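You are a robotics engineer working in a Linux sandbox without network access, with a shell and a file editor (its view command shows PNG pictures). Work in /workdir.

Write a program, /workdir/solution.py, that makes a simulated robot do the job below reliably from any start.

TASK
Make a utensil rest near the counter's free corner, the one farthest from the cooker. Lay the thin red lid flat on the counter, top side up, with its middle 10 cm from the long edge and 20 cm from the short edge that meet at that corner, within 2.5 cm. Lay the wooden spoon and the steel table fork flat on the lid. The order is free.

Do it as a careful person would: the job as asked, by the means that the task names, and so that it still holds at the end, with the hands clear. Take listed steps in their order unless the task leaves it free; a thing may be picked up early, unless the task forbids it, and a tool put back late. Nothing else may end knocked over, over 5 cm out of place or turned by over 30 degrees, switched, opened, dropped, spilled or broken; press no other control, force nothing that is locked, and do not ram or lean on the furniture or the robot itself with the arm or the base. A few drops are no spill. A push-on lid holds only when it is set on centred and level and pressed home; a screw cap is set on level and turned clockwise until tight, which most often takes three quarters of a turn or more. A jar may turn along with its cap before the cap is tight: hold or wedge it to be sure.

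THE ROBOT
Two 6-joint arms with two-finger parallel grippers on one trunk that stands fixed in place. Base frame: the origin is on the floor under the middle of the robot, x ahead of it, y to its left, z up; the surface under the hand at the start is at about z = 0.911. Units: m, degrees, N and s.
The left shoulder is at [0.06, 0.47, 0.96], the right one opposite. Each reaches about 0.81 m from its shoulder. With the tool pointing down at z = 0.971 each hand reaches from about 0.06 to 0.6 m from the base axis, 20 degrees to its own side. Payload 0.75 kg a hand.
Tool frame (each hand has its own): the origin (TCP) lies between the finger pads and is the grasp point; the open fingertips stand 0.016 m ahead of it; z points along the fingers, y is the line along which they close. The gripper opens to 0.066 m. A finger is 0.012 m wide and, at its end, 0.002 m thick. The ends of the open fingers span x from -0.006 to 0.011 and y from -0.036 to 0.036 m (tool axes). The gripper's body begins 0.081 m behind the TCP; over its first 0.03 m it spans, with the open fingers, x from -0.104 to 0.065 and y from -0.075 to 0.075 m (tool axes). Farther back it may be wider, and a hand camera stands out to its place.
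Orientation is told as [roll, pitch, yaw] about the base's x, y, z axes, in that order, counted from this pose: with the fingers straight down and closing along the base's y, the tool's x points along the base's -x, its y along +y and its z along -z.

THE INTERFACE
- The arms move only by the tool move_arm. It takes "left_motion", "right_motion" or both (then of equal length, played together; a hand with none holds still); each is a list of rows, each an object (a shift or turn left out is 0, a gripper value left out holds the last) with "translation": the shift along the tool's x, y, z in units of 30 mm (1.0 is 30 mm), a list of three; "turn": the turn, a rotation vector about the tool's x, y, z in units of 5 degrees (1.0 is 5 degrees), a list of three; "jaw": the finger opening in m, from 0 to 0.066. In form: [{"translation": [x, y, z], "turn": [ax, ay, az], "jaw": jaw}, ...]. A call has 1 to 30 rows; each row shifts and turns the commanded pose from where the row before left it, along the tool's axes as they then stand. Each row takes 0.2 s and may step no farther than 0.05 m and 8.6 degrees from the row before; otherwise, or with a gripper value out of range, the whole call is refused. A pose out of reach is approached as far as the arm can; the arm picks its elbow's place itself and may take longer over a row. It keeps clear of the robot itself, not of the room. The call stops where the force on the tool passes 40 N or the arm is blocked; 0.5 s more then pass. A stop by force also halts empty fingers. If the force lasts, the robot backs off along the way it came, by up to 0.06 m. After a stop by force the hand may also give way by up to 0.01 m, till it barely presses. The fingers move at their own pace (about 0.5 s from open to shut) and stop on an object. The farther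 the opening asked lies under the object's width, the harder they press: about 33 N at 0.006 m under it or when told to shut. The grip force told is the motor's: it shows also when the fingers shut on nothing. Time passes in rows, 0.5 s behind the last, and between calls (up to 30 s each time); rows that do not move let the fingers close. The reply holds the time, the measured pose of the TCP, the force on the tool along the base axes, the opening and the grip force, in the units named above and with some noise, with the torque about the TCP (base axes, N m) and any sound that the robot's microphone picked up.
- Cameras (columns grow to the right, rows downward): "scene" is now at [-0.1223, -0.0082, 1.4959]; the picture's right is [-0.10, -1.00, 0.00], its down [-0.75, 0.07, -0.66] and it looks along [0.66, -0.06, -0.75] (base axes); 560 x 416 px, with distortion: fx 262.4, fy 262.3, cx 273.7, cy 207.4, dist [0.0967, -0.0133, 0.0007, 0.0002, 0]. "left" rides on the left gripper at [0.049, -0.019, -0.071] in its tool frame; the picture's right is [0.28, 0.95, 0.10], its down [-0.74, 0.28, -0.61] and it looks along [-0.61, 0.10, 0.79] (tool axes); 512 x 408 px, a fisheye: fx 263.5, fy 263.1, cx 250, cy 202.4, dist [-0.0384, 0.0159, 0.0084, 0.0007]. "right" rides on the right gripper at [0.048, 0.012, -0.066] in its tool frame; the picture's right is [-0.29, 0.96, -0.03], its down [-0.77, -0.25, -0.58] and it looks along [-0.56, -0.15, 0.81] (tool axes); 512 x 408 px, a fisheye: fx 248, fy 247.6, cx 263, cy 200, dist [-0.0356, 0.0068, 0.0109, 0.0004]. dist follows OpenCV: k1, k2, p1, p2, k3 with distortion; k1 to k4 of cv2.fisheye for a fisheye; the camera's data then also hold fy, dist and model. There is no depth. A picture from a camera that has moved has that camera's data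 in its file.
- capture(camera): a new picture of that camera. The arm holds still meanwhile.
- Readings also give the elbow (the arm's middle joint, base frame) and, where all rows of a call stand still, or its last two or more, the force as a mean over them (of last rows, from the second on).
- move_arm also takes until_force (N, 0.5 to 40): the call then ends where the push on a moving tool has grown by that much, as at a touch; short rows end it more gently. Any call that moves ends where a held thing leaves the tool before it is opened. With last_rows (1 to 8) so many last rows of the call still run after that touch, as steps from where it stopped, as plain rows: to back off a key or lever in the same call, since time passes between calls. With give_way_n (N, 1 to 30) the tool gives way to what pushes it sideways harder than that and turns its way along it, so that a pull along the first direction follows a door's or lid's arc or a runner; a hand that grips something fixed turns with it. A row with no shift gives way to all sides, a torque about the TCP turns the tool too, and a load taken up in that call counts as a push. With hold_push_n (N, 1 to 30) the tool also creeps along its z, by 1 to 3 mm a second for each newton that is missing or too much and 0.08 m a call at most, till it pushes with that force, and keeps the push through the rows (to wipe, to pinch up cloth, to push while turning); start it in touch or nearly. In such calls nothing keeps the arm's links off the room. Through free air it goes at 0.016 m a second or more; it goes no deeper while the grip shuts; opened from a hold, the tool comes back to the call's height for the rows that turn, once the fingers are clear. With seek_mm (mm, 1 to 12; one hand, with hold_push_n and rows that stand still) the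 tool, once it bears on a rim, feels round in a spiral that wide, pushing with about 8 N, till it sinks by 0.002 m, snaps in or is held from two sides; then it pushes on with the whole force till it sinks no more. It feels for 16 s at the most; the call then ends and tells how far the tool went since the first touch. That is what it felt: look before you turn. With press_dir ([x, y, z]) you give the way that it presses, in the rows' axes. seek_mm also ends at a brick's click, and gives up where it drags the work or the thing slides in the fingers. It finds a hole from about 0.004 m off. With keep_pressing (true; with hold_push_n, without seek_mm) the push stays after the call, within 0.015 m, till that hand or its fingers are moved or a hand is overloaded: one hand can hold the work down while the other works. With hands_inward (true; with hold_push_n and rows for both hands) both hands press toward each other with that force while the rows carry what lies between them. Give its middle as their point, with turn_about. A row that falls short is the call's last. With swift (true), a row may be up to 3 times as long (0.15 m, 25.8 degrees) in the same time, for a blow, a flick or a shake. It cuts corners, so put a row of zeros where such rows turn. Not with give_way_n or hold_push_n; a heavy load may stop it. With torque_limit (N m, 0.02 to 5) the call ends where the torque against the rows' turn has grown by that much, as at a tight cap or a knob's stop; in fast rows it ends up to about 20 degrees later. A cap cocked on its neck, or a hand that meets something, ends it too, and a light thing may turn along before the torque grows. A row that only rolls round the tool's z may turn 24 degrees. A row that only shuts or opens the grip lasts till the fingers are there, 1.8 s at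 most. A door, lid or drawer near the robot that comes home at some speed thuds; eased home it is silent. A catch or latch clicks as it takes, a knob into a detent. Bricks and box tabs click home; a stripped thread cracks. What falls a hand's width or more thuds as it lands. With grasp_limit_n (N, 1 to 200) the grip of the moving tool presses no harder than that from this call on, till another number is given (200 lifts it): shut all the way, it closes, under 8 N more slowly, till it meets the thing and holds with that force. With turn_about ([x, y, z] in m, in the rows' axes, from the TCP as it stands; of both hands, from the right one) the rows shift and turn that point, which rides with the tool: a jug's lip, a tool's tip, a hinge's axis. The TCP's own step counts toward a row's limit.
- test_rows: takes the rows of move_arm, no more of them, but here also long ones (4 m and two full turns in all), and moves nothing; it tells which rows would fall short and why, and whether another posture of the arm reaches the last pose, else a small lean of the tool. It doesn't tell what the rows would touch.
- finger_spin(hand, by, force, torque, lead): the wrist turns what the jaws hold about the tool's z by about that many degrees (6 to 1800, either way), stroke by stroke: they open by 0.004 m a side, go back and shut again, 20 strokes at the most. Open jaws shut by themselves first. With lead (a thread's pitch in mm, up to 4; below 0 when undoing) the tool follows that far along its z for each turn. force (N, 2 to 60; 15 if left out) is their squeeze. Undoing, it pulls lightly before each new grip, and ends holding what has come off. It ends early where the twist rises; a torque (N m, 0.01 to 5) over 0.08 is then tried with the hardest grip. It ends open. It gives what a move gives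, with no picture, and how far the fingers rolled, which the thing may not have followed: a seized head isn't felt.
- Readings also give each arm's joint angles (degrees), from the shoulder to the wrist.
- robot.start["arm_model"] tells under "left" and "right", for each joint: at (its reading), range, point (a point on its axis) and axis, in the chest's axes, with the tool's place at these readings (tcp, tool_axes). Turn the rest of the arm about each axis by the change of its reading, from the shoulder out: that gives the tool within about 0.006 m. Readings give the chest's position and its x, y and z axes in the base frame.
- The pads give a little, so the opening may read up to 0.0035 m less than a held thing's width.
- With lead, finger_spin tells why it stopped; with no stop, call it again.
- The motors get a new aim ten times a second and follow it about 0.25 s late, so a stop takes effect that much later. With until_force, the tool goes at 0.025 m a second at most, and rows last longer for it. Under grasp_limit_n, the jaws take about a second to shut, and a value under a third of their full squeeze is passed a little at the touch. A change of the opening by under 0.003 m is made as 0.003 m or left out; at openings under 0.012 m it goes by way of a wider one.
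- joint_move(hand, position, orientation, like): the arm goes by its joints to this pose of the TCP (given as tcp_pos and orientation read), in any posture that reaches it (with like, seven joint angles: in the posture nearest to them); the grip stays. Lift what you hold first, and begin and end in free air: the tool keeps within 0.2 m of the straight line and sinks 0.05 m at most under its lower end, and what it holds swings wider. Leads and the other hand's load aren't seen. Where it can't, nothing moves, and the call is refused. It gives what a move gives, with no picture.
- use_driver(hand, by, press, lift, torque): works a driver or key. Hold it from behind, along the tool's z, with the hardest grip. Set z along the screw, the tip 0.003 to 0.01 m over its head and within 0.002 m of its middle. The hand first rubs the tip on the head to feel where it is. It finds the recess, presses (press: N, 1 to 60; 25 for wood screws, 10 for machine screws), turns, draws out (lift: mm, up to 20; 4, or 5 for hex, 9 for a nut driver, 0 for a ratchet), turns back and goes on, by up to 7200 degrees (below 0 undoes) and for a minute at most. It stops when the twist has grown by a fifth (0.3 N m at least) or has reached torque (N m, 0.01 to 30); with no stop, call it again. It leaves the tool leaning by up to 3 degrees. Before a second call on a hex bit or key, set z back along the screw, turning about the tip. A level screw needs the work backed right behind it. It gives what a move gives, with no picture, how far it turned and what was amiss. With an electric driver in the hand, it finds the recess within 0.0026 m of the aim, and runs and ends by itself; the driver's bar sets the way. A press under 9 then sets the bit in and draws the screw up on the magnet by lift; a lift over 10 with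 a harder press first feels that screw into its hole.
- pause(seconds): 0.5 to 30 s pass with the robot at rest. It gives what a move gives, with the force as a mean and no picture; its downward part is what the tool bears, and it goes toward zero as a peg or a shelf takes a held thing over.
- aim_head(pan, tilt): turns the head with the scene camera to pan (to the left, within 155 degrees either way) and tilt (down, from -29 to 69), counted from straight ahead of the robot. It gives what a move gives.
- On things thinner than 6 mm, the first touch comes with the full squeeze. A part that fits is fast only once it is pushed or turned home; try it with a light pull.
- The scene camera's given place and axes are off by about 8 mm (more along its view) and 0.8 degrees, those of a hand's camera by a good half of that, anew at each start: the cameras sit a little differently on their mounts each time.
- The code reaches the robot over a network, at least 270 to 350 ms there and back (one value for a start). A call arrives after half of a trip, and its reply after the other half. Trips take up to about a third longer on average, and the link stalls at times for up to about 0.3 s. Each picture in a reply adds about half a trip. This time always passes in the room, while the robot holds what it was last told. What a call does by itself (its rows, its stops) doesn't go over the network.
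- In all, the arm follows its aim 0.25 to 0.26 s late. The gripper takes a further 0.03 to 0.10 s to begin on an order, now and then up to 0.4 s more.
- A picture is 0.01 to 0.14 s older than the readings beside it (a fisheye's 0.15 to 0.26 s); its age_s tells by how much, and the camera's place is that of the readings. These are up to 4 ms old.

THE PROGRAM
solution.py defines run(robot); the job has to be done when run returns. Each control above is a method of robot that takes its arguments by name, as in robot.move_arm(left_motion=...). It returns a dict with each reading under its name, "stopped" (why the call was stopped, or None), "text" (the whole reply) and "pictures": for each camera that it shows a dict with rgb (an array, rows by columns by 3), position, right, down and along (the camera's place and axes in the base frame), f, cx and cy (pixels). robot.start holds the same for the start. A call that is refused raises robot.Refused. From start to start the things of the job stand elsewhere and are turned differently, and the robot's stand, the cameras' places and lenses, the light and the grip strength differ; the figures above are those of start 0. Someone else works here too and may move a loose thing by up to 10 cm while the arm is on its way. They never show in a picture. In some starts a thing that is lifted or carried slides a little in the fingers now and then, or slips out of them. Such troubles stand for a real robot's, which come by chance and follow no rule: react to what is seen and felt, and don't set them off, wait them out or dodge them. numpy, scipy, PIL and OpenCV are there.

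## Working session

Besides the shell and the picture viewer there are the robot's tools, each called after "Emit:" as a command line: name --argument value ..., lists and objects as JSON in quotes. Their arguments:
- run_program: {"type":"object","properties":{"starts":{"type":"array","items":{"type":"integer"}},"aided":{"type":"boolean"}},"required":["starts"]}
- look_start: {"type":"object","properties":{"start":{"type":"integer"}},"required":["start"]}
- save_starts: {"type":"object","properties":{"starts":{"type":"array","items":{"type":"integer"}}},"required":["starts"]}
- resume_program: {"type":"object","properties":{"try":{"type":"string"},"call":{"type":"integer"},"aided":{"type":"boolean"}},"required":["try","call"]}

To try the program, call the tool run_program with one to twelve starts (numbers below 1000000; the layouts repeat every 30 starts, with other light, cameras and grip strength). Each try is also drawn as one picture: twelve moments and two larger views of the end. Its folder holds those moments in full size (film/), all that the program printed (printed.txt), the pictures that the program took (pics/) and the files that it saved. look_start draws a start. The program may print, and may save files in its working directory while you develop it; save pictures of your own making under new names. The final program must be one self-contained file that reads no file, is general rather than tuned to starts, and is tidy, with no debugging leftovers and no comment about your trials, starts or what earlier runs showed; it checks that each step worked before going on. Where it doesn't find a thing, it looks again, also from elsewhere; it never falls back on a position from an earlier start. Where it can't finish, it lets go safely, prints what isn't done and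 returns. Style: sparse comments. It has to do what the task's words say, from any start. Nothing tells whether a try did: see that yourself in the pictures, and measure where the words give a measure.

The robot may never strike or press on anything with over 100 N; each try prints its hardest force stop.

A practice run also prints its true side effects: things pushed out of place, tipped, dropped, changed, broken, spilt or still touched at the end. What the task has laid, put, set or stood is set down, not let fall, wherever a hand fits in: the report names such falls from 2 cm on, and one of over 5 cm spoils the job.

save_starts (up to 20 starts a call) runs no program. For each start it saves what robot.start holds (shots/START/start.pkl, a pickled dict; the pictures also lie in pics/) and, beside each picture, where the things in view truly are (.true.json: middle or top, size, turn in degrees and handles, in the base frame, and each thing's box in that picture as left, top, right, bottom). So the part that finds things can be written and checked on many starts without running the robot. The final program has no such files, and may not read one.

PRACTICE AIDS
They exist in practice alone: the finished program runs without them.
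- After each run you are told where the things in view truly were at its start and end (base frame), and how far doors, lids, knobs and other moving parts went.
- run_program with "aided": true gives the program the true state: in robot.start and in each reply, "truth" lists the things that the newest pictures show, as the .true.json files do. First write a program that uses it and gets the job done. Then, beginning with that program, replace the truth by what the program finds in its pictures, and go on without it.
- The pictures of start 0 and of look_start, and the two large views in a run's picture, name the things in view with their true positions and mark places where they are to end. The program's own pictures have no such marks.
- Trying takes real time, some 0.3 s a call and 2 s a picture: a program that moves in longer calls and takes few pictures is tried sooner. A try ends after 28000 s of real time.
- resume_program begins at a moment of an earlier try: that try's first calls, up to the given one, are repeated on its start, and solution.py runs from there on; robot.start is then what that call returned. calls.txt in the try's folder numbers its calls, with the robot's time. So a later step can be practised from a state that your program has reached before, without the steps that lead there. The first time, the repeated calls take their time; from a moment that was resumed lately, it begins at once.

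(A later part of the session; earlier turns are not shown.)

```bash
cd /workdir && cat src/c_find.py
```

```text
# ---------------------------------------------------------------- things

class Shape:
    """A thing's outline, from rows of (place along it, half width, height, depth below that, rise above it) in mm."""

    def __init__(self, name, spread, rows, rounded=False, cant=0.0):
        self.name, self.spread, self.cant = name, spread, np.radians(cant)
        self.rows = np.array([(*row, 0, 0)[:5] for row in rows]) / 1000
        loop = np.r_[self.rows, self.rows[::-1] * [1, -1, 1, 1, 1], self.rows[:1]]
        run = np.r_[0, np.cumsum(np.linalg.norm(np.diff(loop[:, :2], axis=0), axis=1))]
        x, y, z, self.below, self.above = (np.interp(np.arange(120) / 120 * run[-1], run, c) for c in loop.T)
        self.outline, self.rounding = np.c_[x, y, z], abs(y) * rounded
        tangent = np.roll(self.outline, -1, 0) - np.roll(self.outline, 1, 0)
        self.normals = np.cross(UP, tangent) / np.linalg.norm(tangent[:, :2], axis=1, keepdims=True)

    def bulge(self, to_eye):
        """How far the thing's sides seem to stand out beyond the outline."""
        slant = (to_eye * self.normals).sum(-1) / np.maximum(to_eye[..., 2], 0.01)
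        return np.hypot(self.rounding, slant * np.where(slant > 0, self.below, self.above)) - self.rounding


LID = Shape('lid', 0.06, [(x, y, 23, 13) for x, y in [(-83, 20), (-81, 31), (-75, 40), (-66, 46), (-55, 48),
                                                      (55, 48), (66, 46), (75, 40), (81, 31), (83, 20)]])
SPOON = Shape('spoon', 0.03, [(-149, 2, 7, 2, 2), (-144, 6, 7, 6, 6), (60, 6, 9, 6, 6), (66, 10, 11, 7, 4),
                              (75, 17, 12, 9, 2), (90, 23, 12, 11, 1), (107, 24, 12, 12, 1), (125, 22, 12, 11, 1),
                              (140, 15, 12, 7, 1), (149, 5, 12, 2, 1)], rounded=True, cant=8)
FORK = Shape('fork', 0.12, [(-98, 4, 2), (-95, 6, 2), (-58, 5.8, 5), (4, 3.3, 11.5), (14, 3.5, 10), (24, 7.5, 7),
                            (39, 12, 2), (51, 12.5, 2), (74, 12.5, 9), (98, 11.5, 21)])


class Spot:
    """A level frame: its origin, its heading and how far its floor lies above the counter."""

    def __init__(self, xy, yaw, lift=0.0, size=1.0, roll=0.0):
        self.xy, self.yaw, self.lift, self.size, self.roll = np.array(xy[:2], float), yaw, lift, size, roll
        self.score, self.askew, self.arm = 0.0, 0.0, None

    def to_world(self, xy):
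        return self.xy + np.asarray(xy)[..., :2] @ rot_z(self.yaw)[:2, :2].T

    def to_local(self, xy):
        return (np.asarray(xy)[..., :2] - self.xy) @ rot_z(self.yaw)[:2, :2]


def ramp(x, low, high):
    return np.clip((x - low) / (high - low), 0, 1)


def on_counter(corner, xy, margin=0.0):
    along, inward = np.moveaxis(corner.to_local(xy), -1, 0)
    return (along > margin) & (inward > margin) & (along < 1.2) & (inward < 0.7)


# ---------------------------------------------------------------- finding

NEUTRAL = 0.2


class Finder:
    """Finds things and the counter's corner in one view."""

    def __init__(self, view, counter):
        self.view, self.counter = view, counter
        self.log = np.log(blur(view.rgb, 0.6) + 8)
        position = view.pose()[0]
        grid = Grid.around(position if view.arm else [0.55, 0.0], 0.3, 0.01)
        pixels = view.flatten(self.log, grid, counter).reshape(-1, 3)
        paleness = pixels.min(1)
        usual, palest = np.percentile(paleness[paleness > 2], [60, 95])
        self.bare = np.median(pixels[paleness >= max(usual, palest - 0.3)], axis=0)
        self.hidden = self.finger_mask() if view.arm else np.zeros(self.log.shape[:2], bool)

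    def finger_mask(self):
        view = self.view
        p, R = view.arm.forward(view.joints + view.arm.offsets)
        tips = view.project(p + np.array([[0, -0.035, TIP], [0, 0.035, TIP]]) @ R.T)[1]
        relative = self.log - self.bare
        dark = (relative.max(2) < -0.6) & (relative[..., 0] - relative[..., 1] < 0.3)
        dark[:max(int(tips.min()) - 25, 0)] = False
        labels = ndi.label(ndi.binary_opening(dark, iterations=2))[0]
        border = np.r_[labels[-1], labels[:, 0], labels[:, -1]]
        return ndi.binary_dilation(np.isin(labels, border[border > 0]), iterations=4)

    def silhouettes(self, things, margin):
        mask, eye = np.zeros(self.hidden.shape, np.uint8), self.view.pose()[0]
        for shape, spot in things:
            floor = self.counter + spot.lift
            bulge = shape.bulge(np.append(spot.to_local(eye), eye[2] - floor) - shape.outline)
            outline = shape.outline * spot.size + (margin + bulge[:, None]) * shape.normals
            points = np.c_[spot.to_world(outline), floor + outline[:, 2]]
            pixels = np.round(self.view.project(points, 2.0)).T
            cv2.fillPoly(mask, [pixels.astype(np.int32)], 1)
        return mask > 0

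    def evidence(self, shape):
        """How much each pixel looks like a part of the thing, from 0 to 1."""
        relative = self.log - self.bare
        red, yellow = relative[..., 0] - relative[..., 1], relative[..., 1] - relative[..., 2]
        lid = ramp(red - 0.5 * np.maximum(yellow, 0), 0.2, 0.4)
        warmth = np.maximum(red + yellow, 0) * (1 - lid)
        width = 101 if self.view.arm else 19
        warmth -= cv2.morphologyEx(blur(warmth, 1.5), cv2.MORPH_OPEN, np.ones((width, width), np.uint8))
        wood = ramp(warmth, 0.06, 0.3) * ramp(red, 0.02, 0.1) * ramp(yellow, -0.02, 0.06)
        if shape is not FORK:
            return lid if shape is LID else wood
        if self.view.arm:
            detail = blur(np.abs((blur(self.log, 0.6) - blur(self.log, 1.5)).mean(2)), 1.0)
            grain = np.median(detail[(self.log - self.bare).min(2) > -0.4])
            detail = ramp(np.log(detail / (grain + 0.001) + 1e-3), 0.3, 2.3)
            # Thin tines take on the colour of what lies under them.
            lid, wood = 0.55 * lid, cv2.morphologyEx(wood, cv2.MORPH_OPEN, np.ones((5, 5), np.uint8))
        else:
            plain = np.log(cv2.medianBlur(self.view.lens['rgb'], 15).astype(np.float32) + 8)
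            detail = ramp(blur(np.abs(self.log - plain).max(2), 0.7), 0.03, 0.12)
        return detail * (1 - np.maximum(lid, wood))

    def candidates(self, shape, evidence, centre, half, lift, yaws, count):
        """The best places on a coarse raster."""
        cell, margin = 0.003, 56
        grid = Grid.around(centre, np.asarray(half) + margin * cell, cell)
        rows, columns = np.array(grid.shape) - 2 * margin
        outline, normals = shape.outline[::2], shape.normals[::2]
        levels = np.round((outline[:, 2] + (shape.above - shape.below)[::2] / 3) / 0.004).astype(int)
        soft = blur(evidence, 1.5 if self.view.arm else 0.5)
        both = np.dstack([np.where(self.hidden, 0, soft - NEUTRAL), soft * ~self.hidden]).astype(np.float32)
        layers = {k: cv2.split(self.view.flatten(both, grid, self.counter + lift + 0.004 * k)) for k in set(levels)}
        inset = 0.01 if shape is LID else 0.004 if shape is SPOON else 0.002
        best, best_yaw = np.full((rows, columns), -np.inf, np.float32), np.zeros((rows, columns))
        for yaw in yaws:
            parts = np.zeros((6, rows, columns), np.float32)
            for side, (offset, add) in enumerate(((-inset, np.add), (0.011, np.subtract))):
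                steps = np.round(Spot([0, 0], yaw).to_world(outline + offset * normals) / cell).astype(int) + margin
                for n, (i, j) in enumerate(steps):
                    add(parts[n // 10], layers[levels[n]][side][i:i + rows, j:j + columns], out=parts[n // 10])
            score = parts.mean(0) + 0.5 * parts.min(0)
            best_yaw[score > best] = yaw
            best = np.maximum(best, score)
        peaks = np.argwhere(best == ndi.maximum_filter(best, 15))
        peaks = peaks[np.argsort(-best[tuple(peaks.T)])[:count]]
        return [Spot(grid.xy(peak + margin), best_yaw[tuple(peak)], lift) for peak in peaks]

    def contrasts(self, shape, image, spot, poses):
        """For poses (x, y, yaw, size): inside against outside along the outline, and where that is seen."""
        axes = rot_z(poses[:, 2]) @ rot_x(shape.cant + spot.roll)
        origins = np.c_[poses[:, :2], np.full(len(poses), self.counter + spot.lift)][:, None]
        outline = poses[:, 3:, None] * shape.outline
        to_eye = (self.view.pose()[0] - origins) @ axes - outline
        stretch = np.hypot(1, (to_eye * shape.normals).sum(2) / to_eye[..., 2])
        pixel = np.maximum(np.linalg.norm(to_eye, axis=2) / self.view.lens['f'], 0.0009) * stretch
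        inset, outset = (1.0, 5.0) if shape is FORK else (2.0, 2.0)
        bulge, samples = shape.bulge(to_eye), []
        for offset in (-np.minimum(inset * pixel, 0.005 + bulge), np.minimum(outset * pixel, 0.01)):
            points = origins + (outline + (bulge + offset)[..., None] * shape.normals) @ axes.transpose(0, 2, 1)
            samples.append(cv2.remap(image, *self.view.project(points), cv2.INTER_LINEAR))
        return samples[0][..., 0] - samples[1][..., 0], samples[0][..., 1] * samples[1][..., 1]

    def refine(self, shape, evidence, spot, size=None):
        image = np.dstack([blur(evidence, 0.8), ~self.hidden]).astype(np.float32)
        pose = np.r_[spot.xy, spot.yaw, 1.0]
        stencil = np.array(list(itertools.product((0, -1, 1), repeat=4))) * [0.004, 0.0015, 0.025, 0.04]
        for scale in (2, 1, 1, 1, 0.5, 0.5, 0.25, 0.25):
            poses = pose + scale * np.c_[Spot([0, 0], pose[2]).to_world(stencil), stencil[:, 2:]]
            poses[:, 3] = size or np.clip(poses[:, 3], 1 - shape.spread, 1 + shape.spread)
            contrast, seen = self.contrasts(shape, image, spot, poses)
            parts = ((contrast - NEUTRAL) * seen).reshape(len(poses), 6, -1).mean(2)
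            best = (parts.mean(1) + 0.2 * parts.min(1)).argmax()
            pose = poses[best]
        found = Spot(pose, pose[2], spot.lift, pose[3])
        found.seen, found.arm = seen[best].mean(), self.view.arm
        found.score = NEUTRAL + (parts[best].mean() + 0.5 * parts[best].min()) / 1.5
        if shape is FORK and self.view.arm and not size:
            endless = ramp(self.runs_on(shape, evidence, found).min(), 0.45, 0.8)
            found.score *= 0.3 + 0.7 * self.tines(image, found) * (1 - endless)
        return found

    def tines(self, image, spot):
        """How clearly there are stripes where the fork's tines should be, from 0 to 1."""
        patch = np.stack(np.meshgrid(np.linspace(0.058, 0.093, 12), np.arange(-13, 14) / 1000), -1)
        z = self.counter + spot.lift + np.interp(patch[..., 0], FORK.rows[:, 0], FORK.rows[:, 2])
        pixels = self.view.project(np.dstack([spot.to_world(patch * spot.size), z]))
        detail, seen = cv2.split(cv2.remap(image, *pixels, cv2.INTER_LINEAR))
        steps = np.diff(cv2.remap(self.log, *pixels, cv2.INTER_LINEAR).mean(2), axis=0)
        wave = np.exp(2j * np.pi * np.arange(len(steps)) / 6.9) / len(steps)
        striped = 2 * abs(wave @ (steps - steps.mean(0))) ** 2 / (steps.var(0) + 1e-4)
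        weight = seen.min(0) / max(seen.min(0).sum(), 6)
        return ramp(striped @ weight, 0.1, 0.33) * ramp(detail[3::5].min(0) @ weight, 0.1, 0.45)

    def runs_on(self, shape, evidence, spot):
        """How far the evidence goes on beyond either end of the supposed thing, from 0 to 1."""
        beyond = np.stack(np.meshgrid(shape.rows[-1, 0] + np.arange(27, 60, 5) / 1000, np.arange(-6, 7) / 500), -1)
        ends = [np.dstack([spot.to_world(side * beyond), np.full(beyond.shape[:2], self.counter)]) for side in (-1, 1)]
        evidence = np.float32(evidence * ~self.hidden)
        return np.array([cv2.remap(evidence, *self.view.project(end), cv2.INTER_LINEAR).max(0).mean() for end in ends])

    def find(self, shape, centre, half, lift=0.0, count=4):
        """Places near the centre that look like the thing, best first."""
        evidence = self.evidence(shape)
        yaws = np.radians(np.arange(0, 180, 6) if shape is LID else np.arange(0, 360, 3))
        spots = self.candidates(shape, evidence, centre, half, lift, yaws, count)
        if shape is FORK:
            spots += [Spot(spot.xy, spot.yaw + np.pi, lift) for spot in spots]
        return sorted((self.refine(shape, evidence, spot) for spot in spots), key=lambda spot: -spot.score)

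    def track(self, shape, known, half):
        """The best place for a thing that should lie about as known."""
        evidence = self.evidence(shape)
        yaws = known.yaw + np.radians(np.arange(-15, 16, 3))
        spots = [known] + self.candidates(shape, evidence, known.xy, half, known.lift, yaws, 1)
        return max((self.refine(shape, evidence, spot, known.size) for spot in spots),
                   key=lambda spot: spot.score - np.linalg.norm(spot.xy - known.xy))

    def roll(self, shape, known):
        """The roll about its long axis with which the thing's outline fits best."""
        evidence, rolls = self.evidence(shape), np.radians(np.arange(-28, 29, 4))
        spots = [Spot(known.xy, known.yaw, known.lift, roll=roll) for roll in rolls]
        scores = np.array([self.refine(shape, evidence, spot, size=1.0).score for spot in spots])
        return np.average(rolls, weights=np.exp((scores - scores.max()) / 0.01))

    def edges(self, frame, grid):
        """Evidence that the worktop begins at each cell, going along the frame's x and along its y."""
        relative = self.log - self.bare
        image = np.dstack([relative.mean(2), relative[..., 0] - relative[..., 2], ~self.hidden]).astype(np.float32)
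        points = grid.points(self.counter)
        points[..., :2] = frame.to_world(points)
        flat = blur(cv2.remap(image, *self.view.project(points), cv2.INTER_LINEAR), 1)
        found = []
        for axis in (0, 1):
            inner, outer = np.roll(flat, -1, axis), np.roll(flat, 1, axis)
            brighter, warmer, _ = cv2.split(inner - outer)
            step = np.maximum(brighter, 0 if axis else -0.5 * brighter) + 2 * np.maximum(warmer, 0)
            pale = ramp(np.roll(flat[..., 0], -6, axis), -0.8, -0.45)
            found.append(step / (step + 0.15) * pale * (inner[..., 2] * outer[..., 2] > 0.98))
        return found

    def find_corner(self, guess, half, swing):
        """The counter's corner near the guess, with its x along the long edge and its y along the short one."""
        cell, length = (0.0015, 90) if self.view.arm else (0.005, 80)
        grid = Grid([-half[0] - 40 * cell, -half[1]], np.add(half, [0.25, length * cell]), cell)
        frames = [Spot(guess.xy, guess.yaw + a) for a in np.radians(np.linspace(-swing, swing, 41))]
        frame = max(frames, key=lambda frame: self.edges(frame, grid)[1][:, 2:-length].mean(0).max())
        short, long = self.edges(frame, grid)
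        j = 2 + long[:, 2:-length].mean(0).argmax()
        bend = int(0.03 / cell)
        stretch = ndi.uniform_filter1d(long[:, j], 40)
        begins = np.roll(stretch, -20 - bend) - np.roll(stretch, 20)
        score = np.sqrt(short[:, j + bend:j + length].mean(1) * np.maximum(begins, 0))[40:-40 - bend]
        corner = Spot(frame.to_world(grid.xy([40 + score.argmax(), j])), frame.yaw)
        corner.score = score.max()
        return corner

    def clutter(self, without):
        """Pixels that show neither bare worktop nor the given things, and those among them that are solidly dark."""
        relative = self.log - self.bare
        dark = relative.max(2) < -0.6
        detail = np.abs((self.log - blur(self.log, 2)).mean(2))
        other = dark | (detail > 0.025 + 3 * np.median(detail[abs(relative).max(2) < 0.15]))
        unknown = ~ndi.binary_dilation(self.silhouettes(without, 0.012), iterations=3)
        other = ndi.binary_opening(ndi.binary_closing(other & unknown, np.ones((6, 6))), np.ones((3, 3)))
        return other, ndi.binary_opening(dark & unknown, np.ones((8, 8)))
```

```bash
cd /workdir && cat src/d_plan.py; cat build.sh mk.sh
```

```text
# ---------------------------------------------------------------- planning

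LID_FLOOR = 0.023
FINGERS = np.array([(x, side * y, z) for side in (-1, 1) for x, y, z in
                    [(0, 0.018, TIP), (0, 0.024, -0.01), (-0.012, 0.034, -0.04), (0.012, 0.034, -0.04)]])
BODY = np.array([(x, y, -0.081) for x in (-0.104, -0.06, -0.02, 0.02, 0.065) for y in np.linspace(-0.075, 0.075, 5)]
                + [(0.05, y, -0.055) for y in (-0.02, 0.02)])
HAND = np.r_[FINGERS, BODY]


class Terrain:
    """Heights above the counter."""
    GRID = Grid([0.1, -1.25], [1.1, 1.25], 0.005)

    def __init__(self, heights=None):
        self.heights = np.zeros(self.GRID.shape, np.float32) if heights is None else heights

    @classmethod
    def from_scene(cls, finder, corner, without):
        """As high as things can be that stand on the counter and fill the cluttered pixels."""
        low, tall = (mask.astype(np.float32) for mask in finder.clutter(without))
        terrain, standing = cls(), on_counter(corner, cls.GRID.points(0), 0.06)
        for z in np.arange(0, 0.18, 0.01):
            standing &= finder.view.flatten(low if z < 0.055 else tall, cls.GRID, finder.counter + z) > 0.3
            terrain.heights[standing] = z + 0.012
        return terrain.widened(0.01)

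    @classmethod
    def footprint(cls, shape, spot):
        mask = np.zeros(cls.GRID.shape, np.uint8)
        outline = spot.to_world(shape.outline * spot.size)
        return cv2.fillPoly(mask, [np.round(cls.GRID.index(outline)[:, ::-1]).astype(np.int32)], 1) > 0

    def plus(self, things):
        heights = self.heights
        for shape, spot in things:
            along = spot.to_local(self.GRID.points(0))[..., 0]
            top = spot.lift + 0.004 + np.interp(along, shape.rows[:, 0], shape.rows[:, 2])
            heights = np.maximum(heights, self.footprint(shape, spot) * top)
        return Terrain(heights.astype(np.float32))

    def widened(self, margin):
        size = 2 * round(margin / self.GRID.cell) + 1
        return Terrain(cv2.dilate(self.heights, cv2.getStructuringElement(cv2.MORPH_ELLIPSE, (size, size))))

    def at(self, points):
        index = np.clip(np.round(self.GRID.index(points)).astype(int), 0, np.array(self.GRID.shape) - 1)
        return self.heights[index[..., 0], index[..., 1]]


class Grasps:
    """The ways to hold a thing: tool poses in its frame, and what each costs."""

    def __init__(self, holds, floor, jaw):
        self.floor, self.jaw = floor, jaw
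        found = []
        for (x, y, yaw, cost), flip, pitch in itertools.product(holds, (0, np.pi), range(-42, 43, 6)):
            R = rot_z(yaw + flip) @ rot_y(np.radians(pitch)) @ DOWNWARD
            p = np.array([x, y, 0.0]) - 0.008 * R[:, 2]
            p[2] += floor - lowest_tip(p, R, jaw)
            if (p + BODY @ R.T)[:, 2].min() > floor + 0.016:
                found.append((p, R, cost + (pitch / 30) ** 2))
        self.points, self.turns, self.costs = (np.array(column) for column in zip(*found))

    def pose(self, spot, counter, which=slice(None)):
        axes = rot_z(spot.yaw) @ rot_x(spot.roll)
        return self.points[which] @ axes.T + [*spot.xy, counter + spot.lift], axes @ self.turns[which]

    def spot(self, p, R, counter, which):
        """Where the thing is when the tool that holds it has this pose."""
        axes = R @ self.turns[which].T
        origin = p - axes @ self.points[which]
        return Spot(origin, np.arctan2(axes[1, 0], axes[0, 0]), origin[2] - counter)


GRASPS = {
    LID: Grasps([(x, y, 0, (x / 0.045) ** 2) for x in (-0.04, -0.02, 0, 0.02, 0.04) for y in (-0.044, 0.044)]
                + [(x, 0, np.pi / 2, 1.2) for x in (-0.078, 0.078)], LID_FLOOR, 0.05),
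    SPOON: Grasps([(s, 0, 0, ((s - 0.02) / 0.06) ** 2) for s in np.arange(-0.06, 0.05, 0.02)], 0.0, 0.032),
    FORK: Grasps([(s, 0, 0, ((s + 0.02) / 0.04) ** 2) for s in np.arange(-0.05, 0.001, 0.01)], 0.0, 0.03),
}
ROCKING = {side: Grasps([(0.107, side * 0.018, 0, 0)], 0.0, 0.0) for side in (-1, 1)}

# Where the fingertips can bear on a thing to draw it nearer.
PressPoint = collections.namedtuple('PressPoint', 'along height cost')
PRESS_POINTS = {LID: [PressPoint(0.0, LID_FLOOR, 0)],
                SPOON: [PressPoint(0.107, 0.006, 0), PressPoint(-0.12, 0.011, 1), PressPoint(-0.14, 0.011, 3)],
                FORK: [PressPoint(0.047, 0.003, 0), PressPoint(-0.082, 0.003, 0.5), PressPoint(-0.094, 0.003, 3)]}


def press_pose(arm, spot, counter, point):
    xy = spot.to_world([point.along * spot.size, 0])
    tips = np.append(xy + 0.004 * direction(arm.heading(xy)), counter + point.height)
    for lean in range(18, 55, 6):
        R = arm.leaning(xy, lean)
        p = tips - R @ [0.006, 0, TIP]
        if arm.slack(p, R) > (14 if lean < 48 else 3):
            break
    return p, R


Move = collections.namedtuple('Move', 'cost kind shape arm hold target')
NO_MOVE = Move(np.inf, None, None, None, None, None)


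def cheapest(moves):
    return min([NO_MOVE, *moves], key=lambda move: move.cost)


class Planner:
    """Chooses the next move on one thing's way to any of its targets.

    The kinds of move: 'lay' it there, 'shift' it to a stopover on the counter, 'drag' it within reach.
    """
    DETOUR = 2.5

    def __init__(self, shape, spot, targets, arms, terrain, counter, corner):
        """Targets and arms come with a cost each."""
        self.shape, self.spot, self.arms, self.grasps = shape, spot, arms, GRASPS[shape]
        self.terrain, self.counter, self.corner = terrain, counter, corner
        self.crossed = terrain.widened(0.04)
        self.ends = {target: self.options(target, dict.fromkeys(arms, cost)) for target, cost in targets.items()}
        self.start = self.options(spot, arms)

    def pose_costs(self, arm, p, R):
        """For tool poses: how near each comes to the joints' limits and to other things."""
        slack = np.minimum(arm.slack(p, R), arm.slack(p + 0.012 * UP, R))
        fit = slack > 2
        costs = np.where(fit, 1.5 * ramp(slack, 16, 2) ** 2, np.inf)
        hand = p[fit, None] + HAND @ R[fit].transpose(0, 2, 1)
        room = hand[..., 2] - self.counter - self.terrain.at(hand) - np.where(HAND[:, 2] > -0.05, -0.006, 0.02)
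        costs[fit] += 5 * ramp(-room.min(1), 0, 0.015)
        return costs

    def options(self, spot, arms):
        """For each arm: the cost and the wrist's roll of each grasp of the thing at the spot, and its place."""
        p, R = self.grasps.pose(spot, self.counter)
        return {arm: (self.pose_costs(arm, p, R) + cost, arm.inverse(p, R) @ [1, 0, 0, 0, 0, -1], spot.xy)
                for arm, cost in arms.items()}

    def way_cost(self, arm, start, end):
        """The risk in carrying the thing over others, on which it would land if it slipped."""
        heading, radius = np.linspace(*((arm.heading(xy), arm.radius(xy)) for xy in (start, end)), 20).T
        heights = self.crossed.at(arm.shoulder[:2] + (radius * direction(heading)).T)
        return np.linalg.norm(end - start) * np.mean(12 * (heights > 0) * (self.shape is LID) + 12 * (heights > 0.06))

    def link(self, kind, first, second, target):
        moves = []
        for arm in self.arms:
            (here, spin, start), (there, end_spin, end) = first[arm], second[arm]
            costs = self.grasps.costs + here + there + 0.08 * (end_spin - spin) ** 2
            if costs.min() < np.inf:
                cost = costs.min() + self.way_cost(arm, start, end)
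                moves.append(Move(cost, kind, self.shape, arm, costs.argmin(), target))
        return cheapest(moves)

    def lay(self, start):
        return cheapest(self.link('lay', start, end, target) for target, end in self.ends.items())

    def covered(self, spot):
        outline = self.shape.outline * self.spot.size
        return spot.to_world(np.r_[outline, outline[::4] / 2])

    def stopovers(self, taken):
        yaws = np.radians(np.arange(0, 360, 30))
        for along, inward, yaw in itertools.product(np.arange(0.1, 0.9, 0.04), np.arange(0.07, 0.34, 0.035), yaws):
            stop = Spot(self.corner.to_world([along, inward]), self.corner.yaw + yaw, 0.0, self.spot.size)
            covered = self.covered(stop)
            if on_counter(self.corner, covered, 0.02).all() and not taken.at(covered).any():
                yield stop

    def shift(self, taken):
        able = [[arm for arm in self.arms if any(np.isfinite(options[arm][0]).any() for options in group)]
                for group in ([self.start], self.ends.values())]
        best = NO_MOVE
        if not all(able):
            return best

        def stretch(stop):
            return max(min(abs(arm.radius(stop.xy) - 0.42) for arm in some) for some in able)

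        for stop in sorted(self.stopovers(taken.widened(0.02)), key=stretch)[:200]:
            middle = self.options(stop, dict.fromkeys(self.arms, 0))
            first = self.link('shift', self.start, middle, stop)
            cost = first.cost + self.DETOUR + np.linalg.norm(stop.xy - self.spot.xy)
            if cost < best.cost:
                best = cheapest([best, first._replace(cost=cost + self.lay(middle).cost)])
        return best

    def onward(self, stop):
        """The cost from a stopover on; a guess where that takes more than one move."""
        far, still = (min(arm.radius(spot.xy) for arm in self.arms) - 0.5 for spot in (self.spot, stop))
        guess = self.DETOUR + 3 + 30 * max(still, 0) + 15 * (far < 0.01)
        return min(self.lay(self.options(stop, dict.fromkeys(self.arms, 0))).cost, guess)

    def drags(self, used):
        """All ways to drag the thing; those used before cost more."""
        crowded = self.terrain.widened(0.01)

        def hindrance(spot):
            covered = self.covered(spot)
            return np.count_nonzero((crowded.at(covered) > 0) | ~on_counter(self.corner, covered, 0.03))

        for (arm, cost), point in itertools.product(self.arms.items(), PRESS_POINTS[self.shape]):
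            p, R = press_pose(arm, self.spot, self.counter, point)
            cost += self.DETOUR + point.cost + used[arm, point]
            for swerve in np.radians(range(-100, 101, 25)):
                pulls = -np.outer(np.arange(0, 0.16, 0.015), rot_z(arm.heading(p) + swerve)[:, 0])
                costs = np.maximum.accumulate(self.pose_costs(arm, p + pulls, np.array([R] * len(pulls))))
                for n, pull in enumerate(pulls[np.isfinite(costs)]):
                    stop = Spot(self.spot.xy + pull[:2], self.spot.yaw, 0.0, self.spot.size)
                    if hindrance(stop) > hindrance(self.spot):
                        break
                    if n and n % 2 == 0:
                        total = cost + 2 * costs[n] + 0.1 * n + swerve ** 2 + self.onward(stop)
                        yield Move(total, 'drag', self.shape, arm, point, stop)
#!/bin/bash
# usage: build.sh file...  (appended after the sources given)
cd /workdir; cat "$@" > solution.py; python3 -m py_compile solution.py && wc -l solution.py
#!/bin/bash
cd /workdir; ./build.sh src/a_core.py src/b_view.py src/c_find.py src/d_plan.py src/e_job.py src/z_debug.py "$@"
```

```bash
cd /workdir && cat src/e_job.py
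```

```text
# ---------------------------------------------------------------- the job

GOAL = (0.2, 0.1)
SURE = {LID: 0.37, SPOON: 0.5, FORK: 0.33}
HOVER = 0.04
ROCKING_HEIGHTS = (0.005, 0.002, 0.008)
THINGS = (LID, FORK, SPOON)

# Places on the lid. The fork lies level within the rim; the spoon does when its bowl bears on the rim.
# The roll keeps the bowl from rocking over to the side on which it would stay askew.
# Rests are the points that bear (along the utensil) and how far each may be from the lid's middle line.
Slot = collections.namedtuple('Slot', 'along across lift roll rests')
SLOTS = {FORK: Slot(-0.022, 0.019, 0.025, 0.0, ((-0.08, 0.036), (0.045, 0.026))),
         SPOON: Slot(-0.035, 0.017, 0.0275, np.radians(-2), ((-0.05, 0.033), (0.107, 0.03)))}


def clearance(first, second):
    """The gap between two (shape, spot), below zero where they overlap."""
    (shape, spot), (other, other_spot) = first, second
    x, y = spot.to_local(other_spot.to_world(other.outline * other_spot.size)).T
    return np.maximum(abs(x) - shape.rows[-1, 0], abs(y) - np.interp(x, shape.rows[:, 0], shape.rows[:, 1])).min()


class Job:
    def __init__(self, robot):
        self.robot = robot
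        self.arms = [Arm(robot, side) for side in ('left', 'right')]
        self.calibration = Calibration(self.arms)
        self.pan = robot.start['head pan, tilt'][0]
        self.spots, self.in_scene, self.done = {}, {}, set()
        self.scene = self.corner = self.rough_corner = None
        self.clutter = Terrain()
        self.used, self.doubts = collections.Counter(), collections.Counter()
        self.rocking_heights = list(ROCKING_HEIGHTS)

    @property
    def counter(self):
        return self.calibration.counter

    def terrain(self, *without):
        return self.clutter.plus(thing for thing in self.spots.items() if thing[0] not in without)

    # ------------------------------------------------------------ moving

    def travel(self, arm, p, R, load=None, jaw=None):
        """Go to a pose, or as close above it as is clear. A load is carried low."""
        arm.anchor()
        arm.trim = np.zeros(6)
        start = arm.wanted_pose()
        points, room = HAND, np.full(len(HAND), 0.006 if load else 0.02)
        if load:
            shape, grasp = load
            underside = shape.outline * [1, 1, 0]
            points = np.r_[points, (underside - GRASPS[shape].points[grasp]) @ GRASPS[shape].turns[grasp]]
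            room = np.r_[room, np.full(len(underside), 0.014)]
        terrain = self.terrain(load and load[0]).widened(0.01 if load else 0.02)
        poses = arm.path(start, (p, R), 0.025 if load else 0.04)
        places = np.array([p + points @ R.T for p, R in poses])
        rise = np.maximum((terrain.at(places) + self.counter + room - places[..., 2]).max(1), 0)
        steps = abs(np.subtract.outer(*[np.arange(len(poses))] * 2))
        rise = (rise - 0.012 * np.maximum(steps - 1, 0)).max(1)
        lift = [(start[0] + z * UP, start[1]) for z in np.arange(rise[0], 0, -0.012)[::-1]]
        arm.trace(lift + [(p + z * UP, R) for (p, R), z in zip(poses, rise)], jaw, rest=1)

    def take_turn(self, arm, near):
        """Clear the other arm away and see that this one is calibrated."""
        for other in self.arms:
            if other is not arm:
                other.park()
        if arm.parked:
            self.travel(arm, *arm.from_polar([arm.heading(near), 0.36, 1.12, 0, 0, 0]))
        if self.calibration.support(arm) < 3:
            self.calibrate(arm, near)

    def calibrate(self, arm, near):
        xy = Terrain.GRID.points(0)[..., :2]
        bare = on_counter(self.corner, xy) * (1 - 25 * self.terrain().heights)
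        merit = blur(bare, 16) - 0.5 * np.linalg.norm(xy - near, axis=2)
        merit -= 5 * np.maximum(arm.radius(xy) - 0.5, 0)
        target = xy.reshape(-1, 2)[merit.argmax()]
        heading, radius = arm.heading(target), arm.radius(target)
        for n, (out, rise, lean, spin) in enumerate([(0, 0, 0, -80), (0, 0, 0, 0), (0.08, 0, 20, 80), (0, 0.02, 0, 45),
                                                     (0.06, 0.02, 20, -40), (0.04, 0.04, 10, 10)]):
            if n >= 3 and self.calibration.support(arm) >= 3:
                break
            self.travel(arm, *arm.from_polar([heading, min(radius, 0.47) + out, 1.05 + rise, 0,
                                              -np.radians(lean), np.radians(spin)]), jaw=WIDE)
            self.snap(arm, learn=True)

    # ------------------------------------------------------------ looking

    def snap(self, arm, learn=False):
        view = View(self.robot.capture(camera=arm.side)['pictures'][arm.side], arm)
        if learn:
            self.calibration.add_view(view)
        finder = Finder(view, self.counter)
        if not arm.holding():
            arm.finger_masks.append(finder.hidden)
            finder.hidden = np.mean(arm.finger_masks, axis=0) > 0.7
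        return finder

    def look(self, arm, xy, axis, distance=0.25, slant=0.0):
        self.take_turn(arm, xy)
        terrain = self.terrain().widened(0.03)
        for p, R in arm.viewpoints(np.append(xy, self.counter), axis, distance, slant):
            hand = p + HAND @ R.T
            if (hand[:, 2] - self.counter - terrain.at(hand)).min() > 0.02:
                self.travel(arm, p, R, jaw=WIDE)
                return self.snap(arm, learn=True)
        if distance > 0.4:
            raise Trouble(f'the {arm.side} hand cannot look there')
        return self.look(arm, xy, axis, distance + 0.06, slant)

    def nearest_arm(self, xy):
        return min(self.arms, key=lambda arm: arm.radius(xy) + 0.05 * arm.parked)

    def seen_on_lid(self, spot, view):
        eye = view.pose()[0]
        xy = spot.xy + (eye[:2] - spot.xy) * (LID_FLOOR - spot.lift) / (eye[2] - self.counter - spot.lift)
        return (abs(self.spots[LID].to_local(xy)) < [0.09, 0.05]).all()

    def sight(self, finder, shape, centre, half, sure=None):
        """Note where the thing lies if the view shows it near the centre."""
        found = finder.find(shape, centre, half)
        if shape is not LID and LID in self.spots and np.linalg.norm(self.spots[LID].xy - centre) < np.max(half) + 0.1:
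            found = [spot for spot in found + finder.find(shape, centre, half, SLOTS[shape].lift)
                     if self.seen_on_lid(spot, finder.view) == bool(spot.lift)]
        found = [spot for spot in found if spot.score > (sure or SURE[shape]) and on_counter(self.corner, spot.xy, -0.02)]
        if found:
            self.spots[shape] = max(found, key=lambda spot: spot.score)
        return bool(found)

    def locate(self, arm, shape):
        """Measure the thing with the hand camera, and whatever else of the job lies in view."""
        spot = self.spots[shape]
        for twist, distance in ((0, 0.25), (0.9, 0.3)):
            finder = self.look(arm, spot.xy, spot.yaw + twist, distance)
            for other, known in list(self.spots.items()):
                if other is not shape and other not in self.done:
                    now = finder.track(other, known, 0.035)
                    self.spots[other], now.arm = now if now.score > 0.5 else known, None
            if self.sight(finder, shape, spot.xy, 0.14):
                return
        self.forget(shape)
        raise Trouble(f'the {shape.name} is not where it was')

    def forget(self, shape):
        self.spots.pop(shape, None)
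        self.scene, self.doubts[shape] = None, 0

    def survey(self):
        """Take in the whole counter with the scene camera."""
        for arm in self.arms:
            arm.park()
        for turned in (0, 25, -25, 50):
            self.robot.aim_head(pan=self.pan + turned, tilt=46)
            self.scene = Finder(View(self.robot.capture(camera='scene')['pictures']['scene']), self.counter)
            self.rough_corner = self.scene.find_corner(Spot([0.33, 0.2], -np.pi / 2), (0.95, 0.15), 14)
            if self.rough_corner.score > 0.3:
                break
        self.corner = self.corner or self.rough_corner
        for shape in (LID, SPOON):
            if shape not in self.spots:
                self.sight(self.scene, shape, self.corner.to_world([0.45, 0.26]), (0.28, 0.46), 0.55)
        self.in_scene = {}
        self.map_clutter()

    def map_clutter(self):
        for shape, spot in self.spots.items():
            if shape not in self.in_scene:
                self.in_scene[shape] = self.scene.track(shape, spot, 0.04)
        self.clutter = Terrain.from_scene(self.scene, self.rough_corner, self.in_scene.items())

    def search(self, shape):
        """Look with the hands wherever the scene picture suggests, then all over the counter."""
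        def promise(spot):
            far = self.nearest_arm(spot.xy).radius(spot.xy)
            taken = any(clearance((shape, spot), thing) < 0.005 for thing in self.in_scene.items())
            tall = self.clutter.at(spot.to_world(shape.outline)).max() > 0.08
            endless = self.scene.runs_on(shape, evidence, spot).mean()
            return spot.score - 2 * max(far - 0.72, 0) - 0.4 * (taken + tall + endless)

        if not self.scene:
            self.survey()
        if shape in self.spots:
            return
        guesses = self.scene.find(shape, self.corner.to_world([0.45, 0.26]), (0.28, 0.46), count=12)
        places, evidence = [], self.scene.evidence(shape)
        for guess in sorted(guesses, key=promise, reverse=True):
            if on_counter(self.corner, guess.xy, 0.03) and all(np.linalg.norm(guess.xy - p.xy) > 0.08 for p in places):
                places.append(guess)
        sweep = [Spot(self.corner.to_world([along, inward]), self.corner.yaw)
                 for along in (0.13, 0.35, 0.57, 0.79) for inward in (0.37, 0.14)]
        for place in places[:5] + sweep:
            try:
                finder = self.look(self.nearest_arm(place.xy), place.xy, place.yaw)
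            except Trouble:
                continue
            if self.sight(finder, shape, place.xy, 0.16):
                self.map_clutter()
                return
        self.scene = None
        raise Trouble(f'the {shape.name} was not found')

    def inspect(self, arm):
        """Measure the corner and what lies near it in one picture, and note what is as it should be."""
        self.done = set()
        for along, half in ((0.14, 0.07), (0.09, 0.11)):
            finder = self.look(arm, self.corner.to_world([along, 0.08]), self.corner.yaw, 0.3)
            corner = finder.find_corner(self.corner, (half, half), 6)
            if corner.score > 0.3:
                break
        else:
            raise Trouble("the counter's corner is not clear to see")
        self.corner, corner.arm = corner, arm
        goal = corner.to_world(GOAL)
        for shape in THINGS:
            near = shape in self.spots and np.linalg.norm(self.spots[shape].xy - goal) < 0.1
            if near and self.sight(finder, shape, goal, 0.12) and self.in_place(shape):
                if shape is not SPOON or self.spoon_is_level(arm):
                    self.done.add(shape)

    def spoon_is_level(self, arm):
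        """The spoon can come to rest askew; from the side its bowl then looks wider or narrower."""
        spot = self.spots[SPOON]
        spot.askew = self.look(arm, spot.to_world([0.1, 0]), spot.yaw, 0.22, 0.7).roll(SPOON, spot)
        return abs(spot.askew) < np.radians(8)

    def in_place(self, shape):
        spot = self.spots[shape]
        if shape is LID:
            laden = any(other.lift for other in self.spots.values())
            return np.linalg.norm(self.corner.to_local(spot.xy) - GOAL) < (0.02 if laden else 0.012)
        if LID not in self.done or not spot.lift:
            return False
        lid, slot = self.spots[LID], SLOTS[shape]
        rests = all(abs(lid.to_local(spot.to_world([along, 0]))[1]) < most for along, most in slot.rests)
        apart = all(clearance((shape, spot), (other, self.spots[other])) > -0.004 for other in self.done - {LID})
        return abs(spot.to_local(lid.xy)[0] + slot.along) < 0.016 and rests and apart

    # ------------------------------------------------------------ choosing

    def targets(self, shape, others=()):
        """Where the thing may end without touching the others, with a cost for each place."""
        goal, size = self.corner.to_world(GOAL), self.spots[shape].size
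        if shape is LID:
            found = {Spot(goal, self.corner.yaw + twist, 0.0, size): abs(wrap(twist, np.pi))
                     for twist in np.radians((-20, 0, 20, 160, 180, 200))}
        else:
            lid, slot, found = self.spots[LID] if LID in self.done else Spot(goal, self.corner.yaw), SLOTS[shape], {}
            for yaw, side, out in itertools.product((lid.yaw, lid.yaw + np.pi), (-1, 1), (0, 0.004)):
                xy = Spot(lid.xy, yaw).to_world([slot.along, side * (slot.across + out)])
                bars = any(side * Spot(lid.xy, yaw).to_local(spot.xy)[1] > 0 for other, spot in self.spots.items()
                           if other not in (LID, shape) and not spot.lift)
                found[Spot(xy, yaw, slot.lift, size, slot.roll)] = 50 * out + 0.6 * bars
        gaps = [min([1.0] + [clearance((shape, spot), other) for other in others]) for spot in found]
        return {spot: cost + 1.5 * ramp(gap, 0.009, 0.001) for (spot, cost), gap in zip(found.items(), gaps)
                if gap > (0.015 if shape is LID else 0)}

    def plan(self, shape, arms, ignoring=(), keep_free=()):
        """The next move on the thing's cheapest way to its place, or off the places that the lid needs."""
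        spot = self.spots[shape]
        others = [thing for thing in self.spots.items() if thing[0] not in (shape, *ignoring)]
        beneath = [thing for thing in others if shape is LID and clearance((LID, spot), thing) < -0.012]
        terrain = self.clutter.plus(thing for thing in others if thing not in beneath)
        targets = self.targets(shape, [thing for thing in others if shape is LID or thing[1].lift and not keep_free])
        planner = Planner(shape, spot, targets, arms, terrain, self.counter, self.corner)
        shunned = beneath + [(LID, place) for place in keep_free]
        drags = (move for move in planner.drags(self.used)
                 if all(clearance((shape, move.target), thing) > 0.01 for thing in shunned))
        if beneath:
            # A lid that rocks on a utensil gives no hold.
            move = cheapest(drags)
            if move is not NO_MOVE:
                return move
        move = NO_MOVE if keep_free else planner.lay(planner.start)
        if move.cost > planner.DETOUR + 1:
            taken = terrain.plus((LID, place) for place in [*self.targets(LID), *keep_free])
            move = cheapest([move, planner.shift(taken)])
        if move.cost > planner.DETOUR + 1 and targets and not spot.lift:
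            move = cheapest([move, *drags])
        return move

    def next_move(self, shape, arms):
        """Like plan, but first clears away a utensil that lies on the lid or is in the way."""
        move = self.plan(shape, arms)
        loose = [other for other in (SPOON, FORK) if other in self.spots.keys() - self.done - {shape}]
        gaps = [clearance((shape, self.spots[shape]), (other, self.spots[other])) for other in loose]
        for other, gap in zip(loose, gaps):
            if shape is LID and gap < -0.012:
                return self.plan(other, arms, keep_free=[self.spots[LID]]) if self.spots[other].lift else move
        for ignored in ([[other] for other in loose] + [loose] if move.cost > 7 else []):
            unhindered = self.plan(shape, arms, ignored)
            if unhindered.cost < move.cost - 4:
                first = self.plan(ignored[0], arms, keep_free=[unhindered.target] if shape is LID else [])
                if first.cost < move.cost + 2:
                    return first
        return move

    # ------------------------------------------------------------ handling

    def approach(self, arm, shape, pose_at, jaw):
        """Bring the fingers just over their place on the thing, after a close look; returns the tool's pose there."""
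        p, R = pose_at(self.spots[shape])
        self.travel(arm, p + HOVER * UP, R, jaw=WIDE)
        spot = self.snap(arm).track(shape, self.spots[shape], 0.02)
        if spot.score < 0.3:
            self.doubts[shape] += 1
            raise Trouble(f'the {shape.name} has moved')
        self.spots[shape], self.doubts[shape] = spot, 0
        p, R = pose_at(spot)
        arm.move(p + 0.02 * UP, R, 0.015, jaw=jaw)
        arm.settle()
        return p, R

    def drag(self, arm, shape, point, target):
        self.used[arm, point] += 1
        pull = target.xy - self.spots[shape].xy
        p, R = self.approach(arm, shape, lambda spot: press_pose(arm, spot, self.counter, point), 0.004)
        arm.move(p + 0.004 * UP, R, 0.015)
        try:
            arm.press(8, 3)
            self.spots[shape].xy += 0.7 * pull
            arm.press(round(np.linalg.norm(pull) / 0.01), 3, pull)
        finally:
            arm.lift(0.03)

    def rock(self, arm, shape, height, spot):
        """Tip the spoon level with a fingertip on the raised side of its bowl."""
        touches = ROCKING[np.sign(spot.askew)]
        best = (touches.costs + 9 * ramp(arm.slack(*touches.pose(spot, self.counter)), 20, 2)).argmin()
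        p, R = self.approach(arm, shape, lambda spot: touches.pose(spot, self.counter, best), 0.0)
        for z, step in ((height, 0.004), (0.018, 0.002), (HOVER, 0.02)):
            arm.move(p + z * UP, R, step)

    def pick(self, arm, shape, grasp):
        grasps = GRASPS[shape]
        jaw = 0.028 if self.spots[shape].lift else grasps.jaw
        p, R = self.approach(arm, shape, lambda spot: grasps.pose(spot, self.counter, grasp), jaw)
        if self.spots[shape].lift:
            # Pressing beside its middle would tip the lid.
            arm.move(p + 0.001 * UP, R, 0.008)
            arm.settle(0.002, 1)
        else:
            arm.move(p + 0.003 * UP, R, 0.015)
            arm.press(10)
            if abs(arm.pose()[0][2] - p[2]) < 0.004 and not grasps.floor:
                self.calibration.add_touch(arm)
        if shape is LID:
            arm.press(4, 3, jaw=0.0)
        else:
            arm.grip(0.0)
        if not arm.holding():
            raise Trouble(f'the fingers missed the {shape.name}')
        arm.lift(0.018)

    def place(self, arm, shape, grasp, target):
        p, R = GRASPS[shape].pose(target, self.counter, grasp)
        self.travel(arm, p + 0.016 * UP, R, load=(shape, grasp))
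        if target.lift:
            p = p + self.lid_shift(arm, shape, grasp)
        arm.move(p + 0.012 * UP, R, 0.01)
        arm.settle()
        arm.move(p, R, 0.005)
        arm.settle(0.003, 1)
        self.spots[shape], self.rocking_heights = target, list(ROCKING_HEIGHTS)

    def lid_shift(self, arm, shape, grasp):
        """How far to the side the lid lies of where it should, as seen past the thing in the fingers."""
        finder, lid = self.snap(arm), self.spots[LID]
        finder.hidden |= finder.silhouettes([(shape, GRASPS[shape].spot(*arm.pose(), self.counter, grasp))], 0.003)
        now = finder.track(LID, lid, 0.02)
        if now.score < NEUTRAL - 0.01:
            raise Trouble('the lid has moved')
        across = lid.to_local(now.xy)[1] if now.score > 0.3 else 0.0
        return rot_z(lid.yaw) @ [0, across, 0]

    def let_go(self, arm):
        """Open by stages, so that the thing settles between the fingers before they leave."""
        arm.grip(*(arm.gap() + more for more in (0.001, 0.0042, 0.016)))
        p, R = arm.wanted_pose()
        arm.move(p + 0.03 * UP - 0.03 * R[:, 2], R, 0.02)

    def carry(self, arm, shape, grasp, target):
        try:
            self.pick(arm, shape, grasp)
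            self.place(arm, shape, grasp, target)
        except Trouble:
            self.corner.arm = None
            if not (arm.holding() and self.attempt(self.place, arm, shape, grasp, self.spots[shape])):
                if arm.holding():
                    self.attempt(arm.press, 20)
                if arm.gap() < 0.02:
                    self.spots[shape].xy = GRASPS[shape].spot(*arm.pose(), self.counter, grasp).xy
            raise
        finally:
            self.let_go(arm)

    def perform(self, move):
        self.scene = None
        try:
            action = {'drag': self.drag, 'rock': self.rock}.get(move.kind, self.carry)
            action(move.arm, move.shape, move.hold, move.target)
        finally:
            move.arm.least_bend = max(move.arm.least_bend, LEAST_BEND)
            for spot in self.spots.values():
                spot.arm = None
        if move.kind in ('lay', 'rock'):
            self.inspect(move.arm)

    def advance(self, shape):
        """Make the thing's next move, once the arm that is to make it has had its own look."""
        if self.doubts[shape] > 2:
            self.forget(shape)
        if shape not in self.spots:
            self.search(shape)
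        for looks in range(1, 7):
            if shape in self.done or shape is not LID and LID not in self.done:
                return
            spot = self.spots[shape]
            if spot.askew and spot.arm and self.rocking_heights:
                return self.perform(Move(0, 'rock', shape, spot.arm, self.rocking_heights.pop(0), spot))
            move = self.next_move(shape, {arm: 0.6 * looks * arm.parked for arm in self.arms})
            if move is NO_MOVE:
                arm = self.nearest_arm(spot.xy)
                if not spot.arm:
                    self.locate(arm, shape)
                elif arm.least_bend > 20:
                    arm.least_bend -= 6
                else:
                    self.forget(shape)
                    raise Trouble(f'no way was found to move the {shape.name}')
            elif move.kind == 'lay' and self.corner.arm is not move.arm:
                self.inspect(move.arm)
            elif self.spots[move.shape].arm is not move.arm:
                self.locate(move.arm, move.shape)
            else:
                return self.perform(move)

    def work(self):
        tries = dict.fromkeys(THINGS, 0)
        for shape in (LID, SPOON, FORK):
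            self.attempt(self.search, shape)
        while True:
            waiting = [shape for shape in THINGS if shape not in self.done and tries[shape] < 12]
            if not waiting or LID not in self.done and LID not in waiting:
                return
            tries[waiting[0]] += 1
            self.attempt(self.advance, waiting[0])

    def attempt(self, step, *arguments):
        try:
            step(*arguments)
        except (Trouble, self.robot.Refused) as trouble:
            print(trouble)
            return False
        return True


def run(robot):
    job = Job(robot)
    job.work()
    for arm in job.arms:
        job.attempt(arm.park)
    left = [shape.name for shape in THINGS if shape not in job.done]
    print('Not in place: ' + ', '.join(left) if left else 'The spoon and the fork lie on the lid near the corner.')
```

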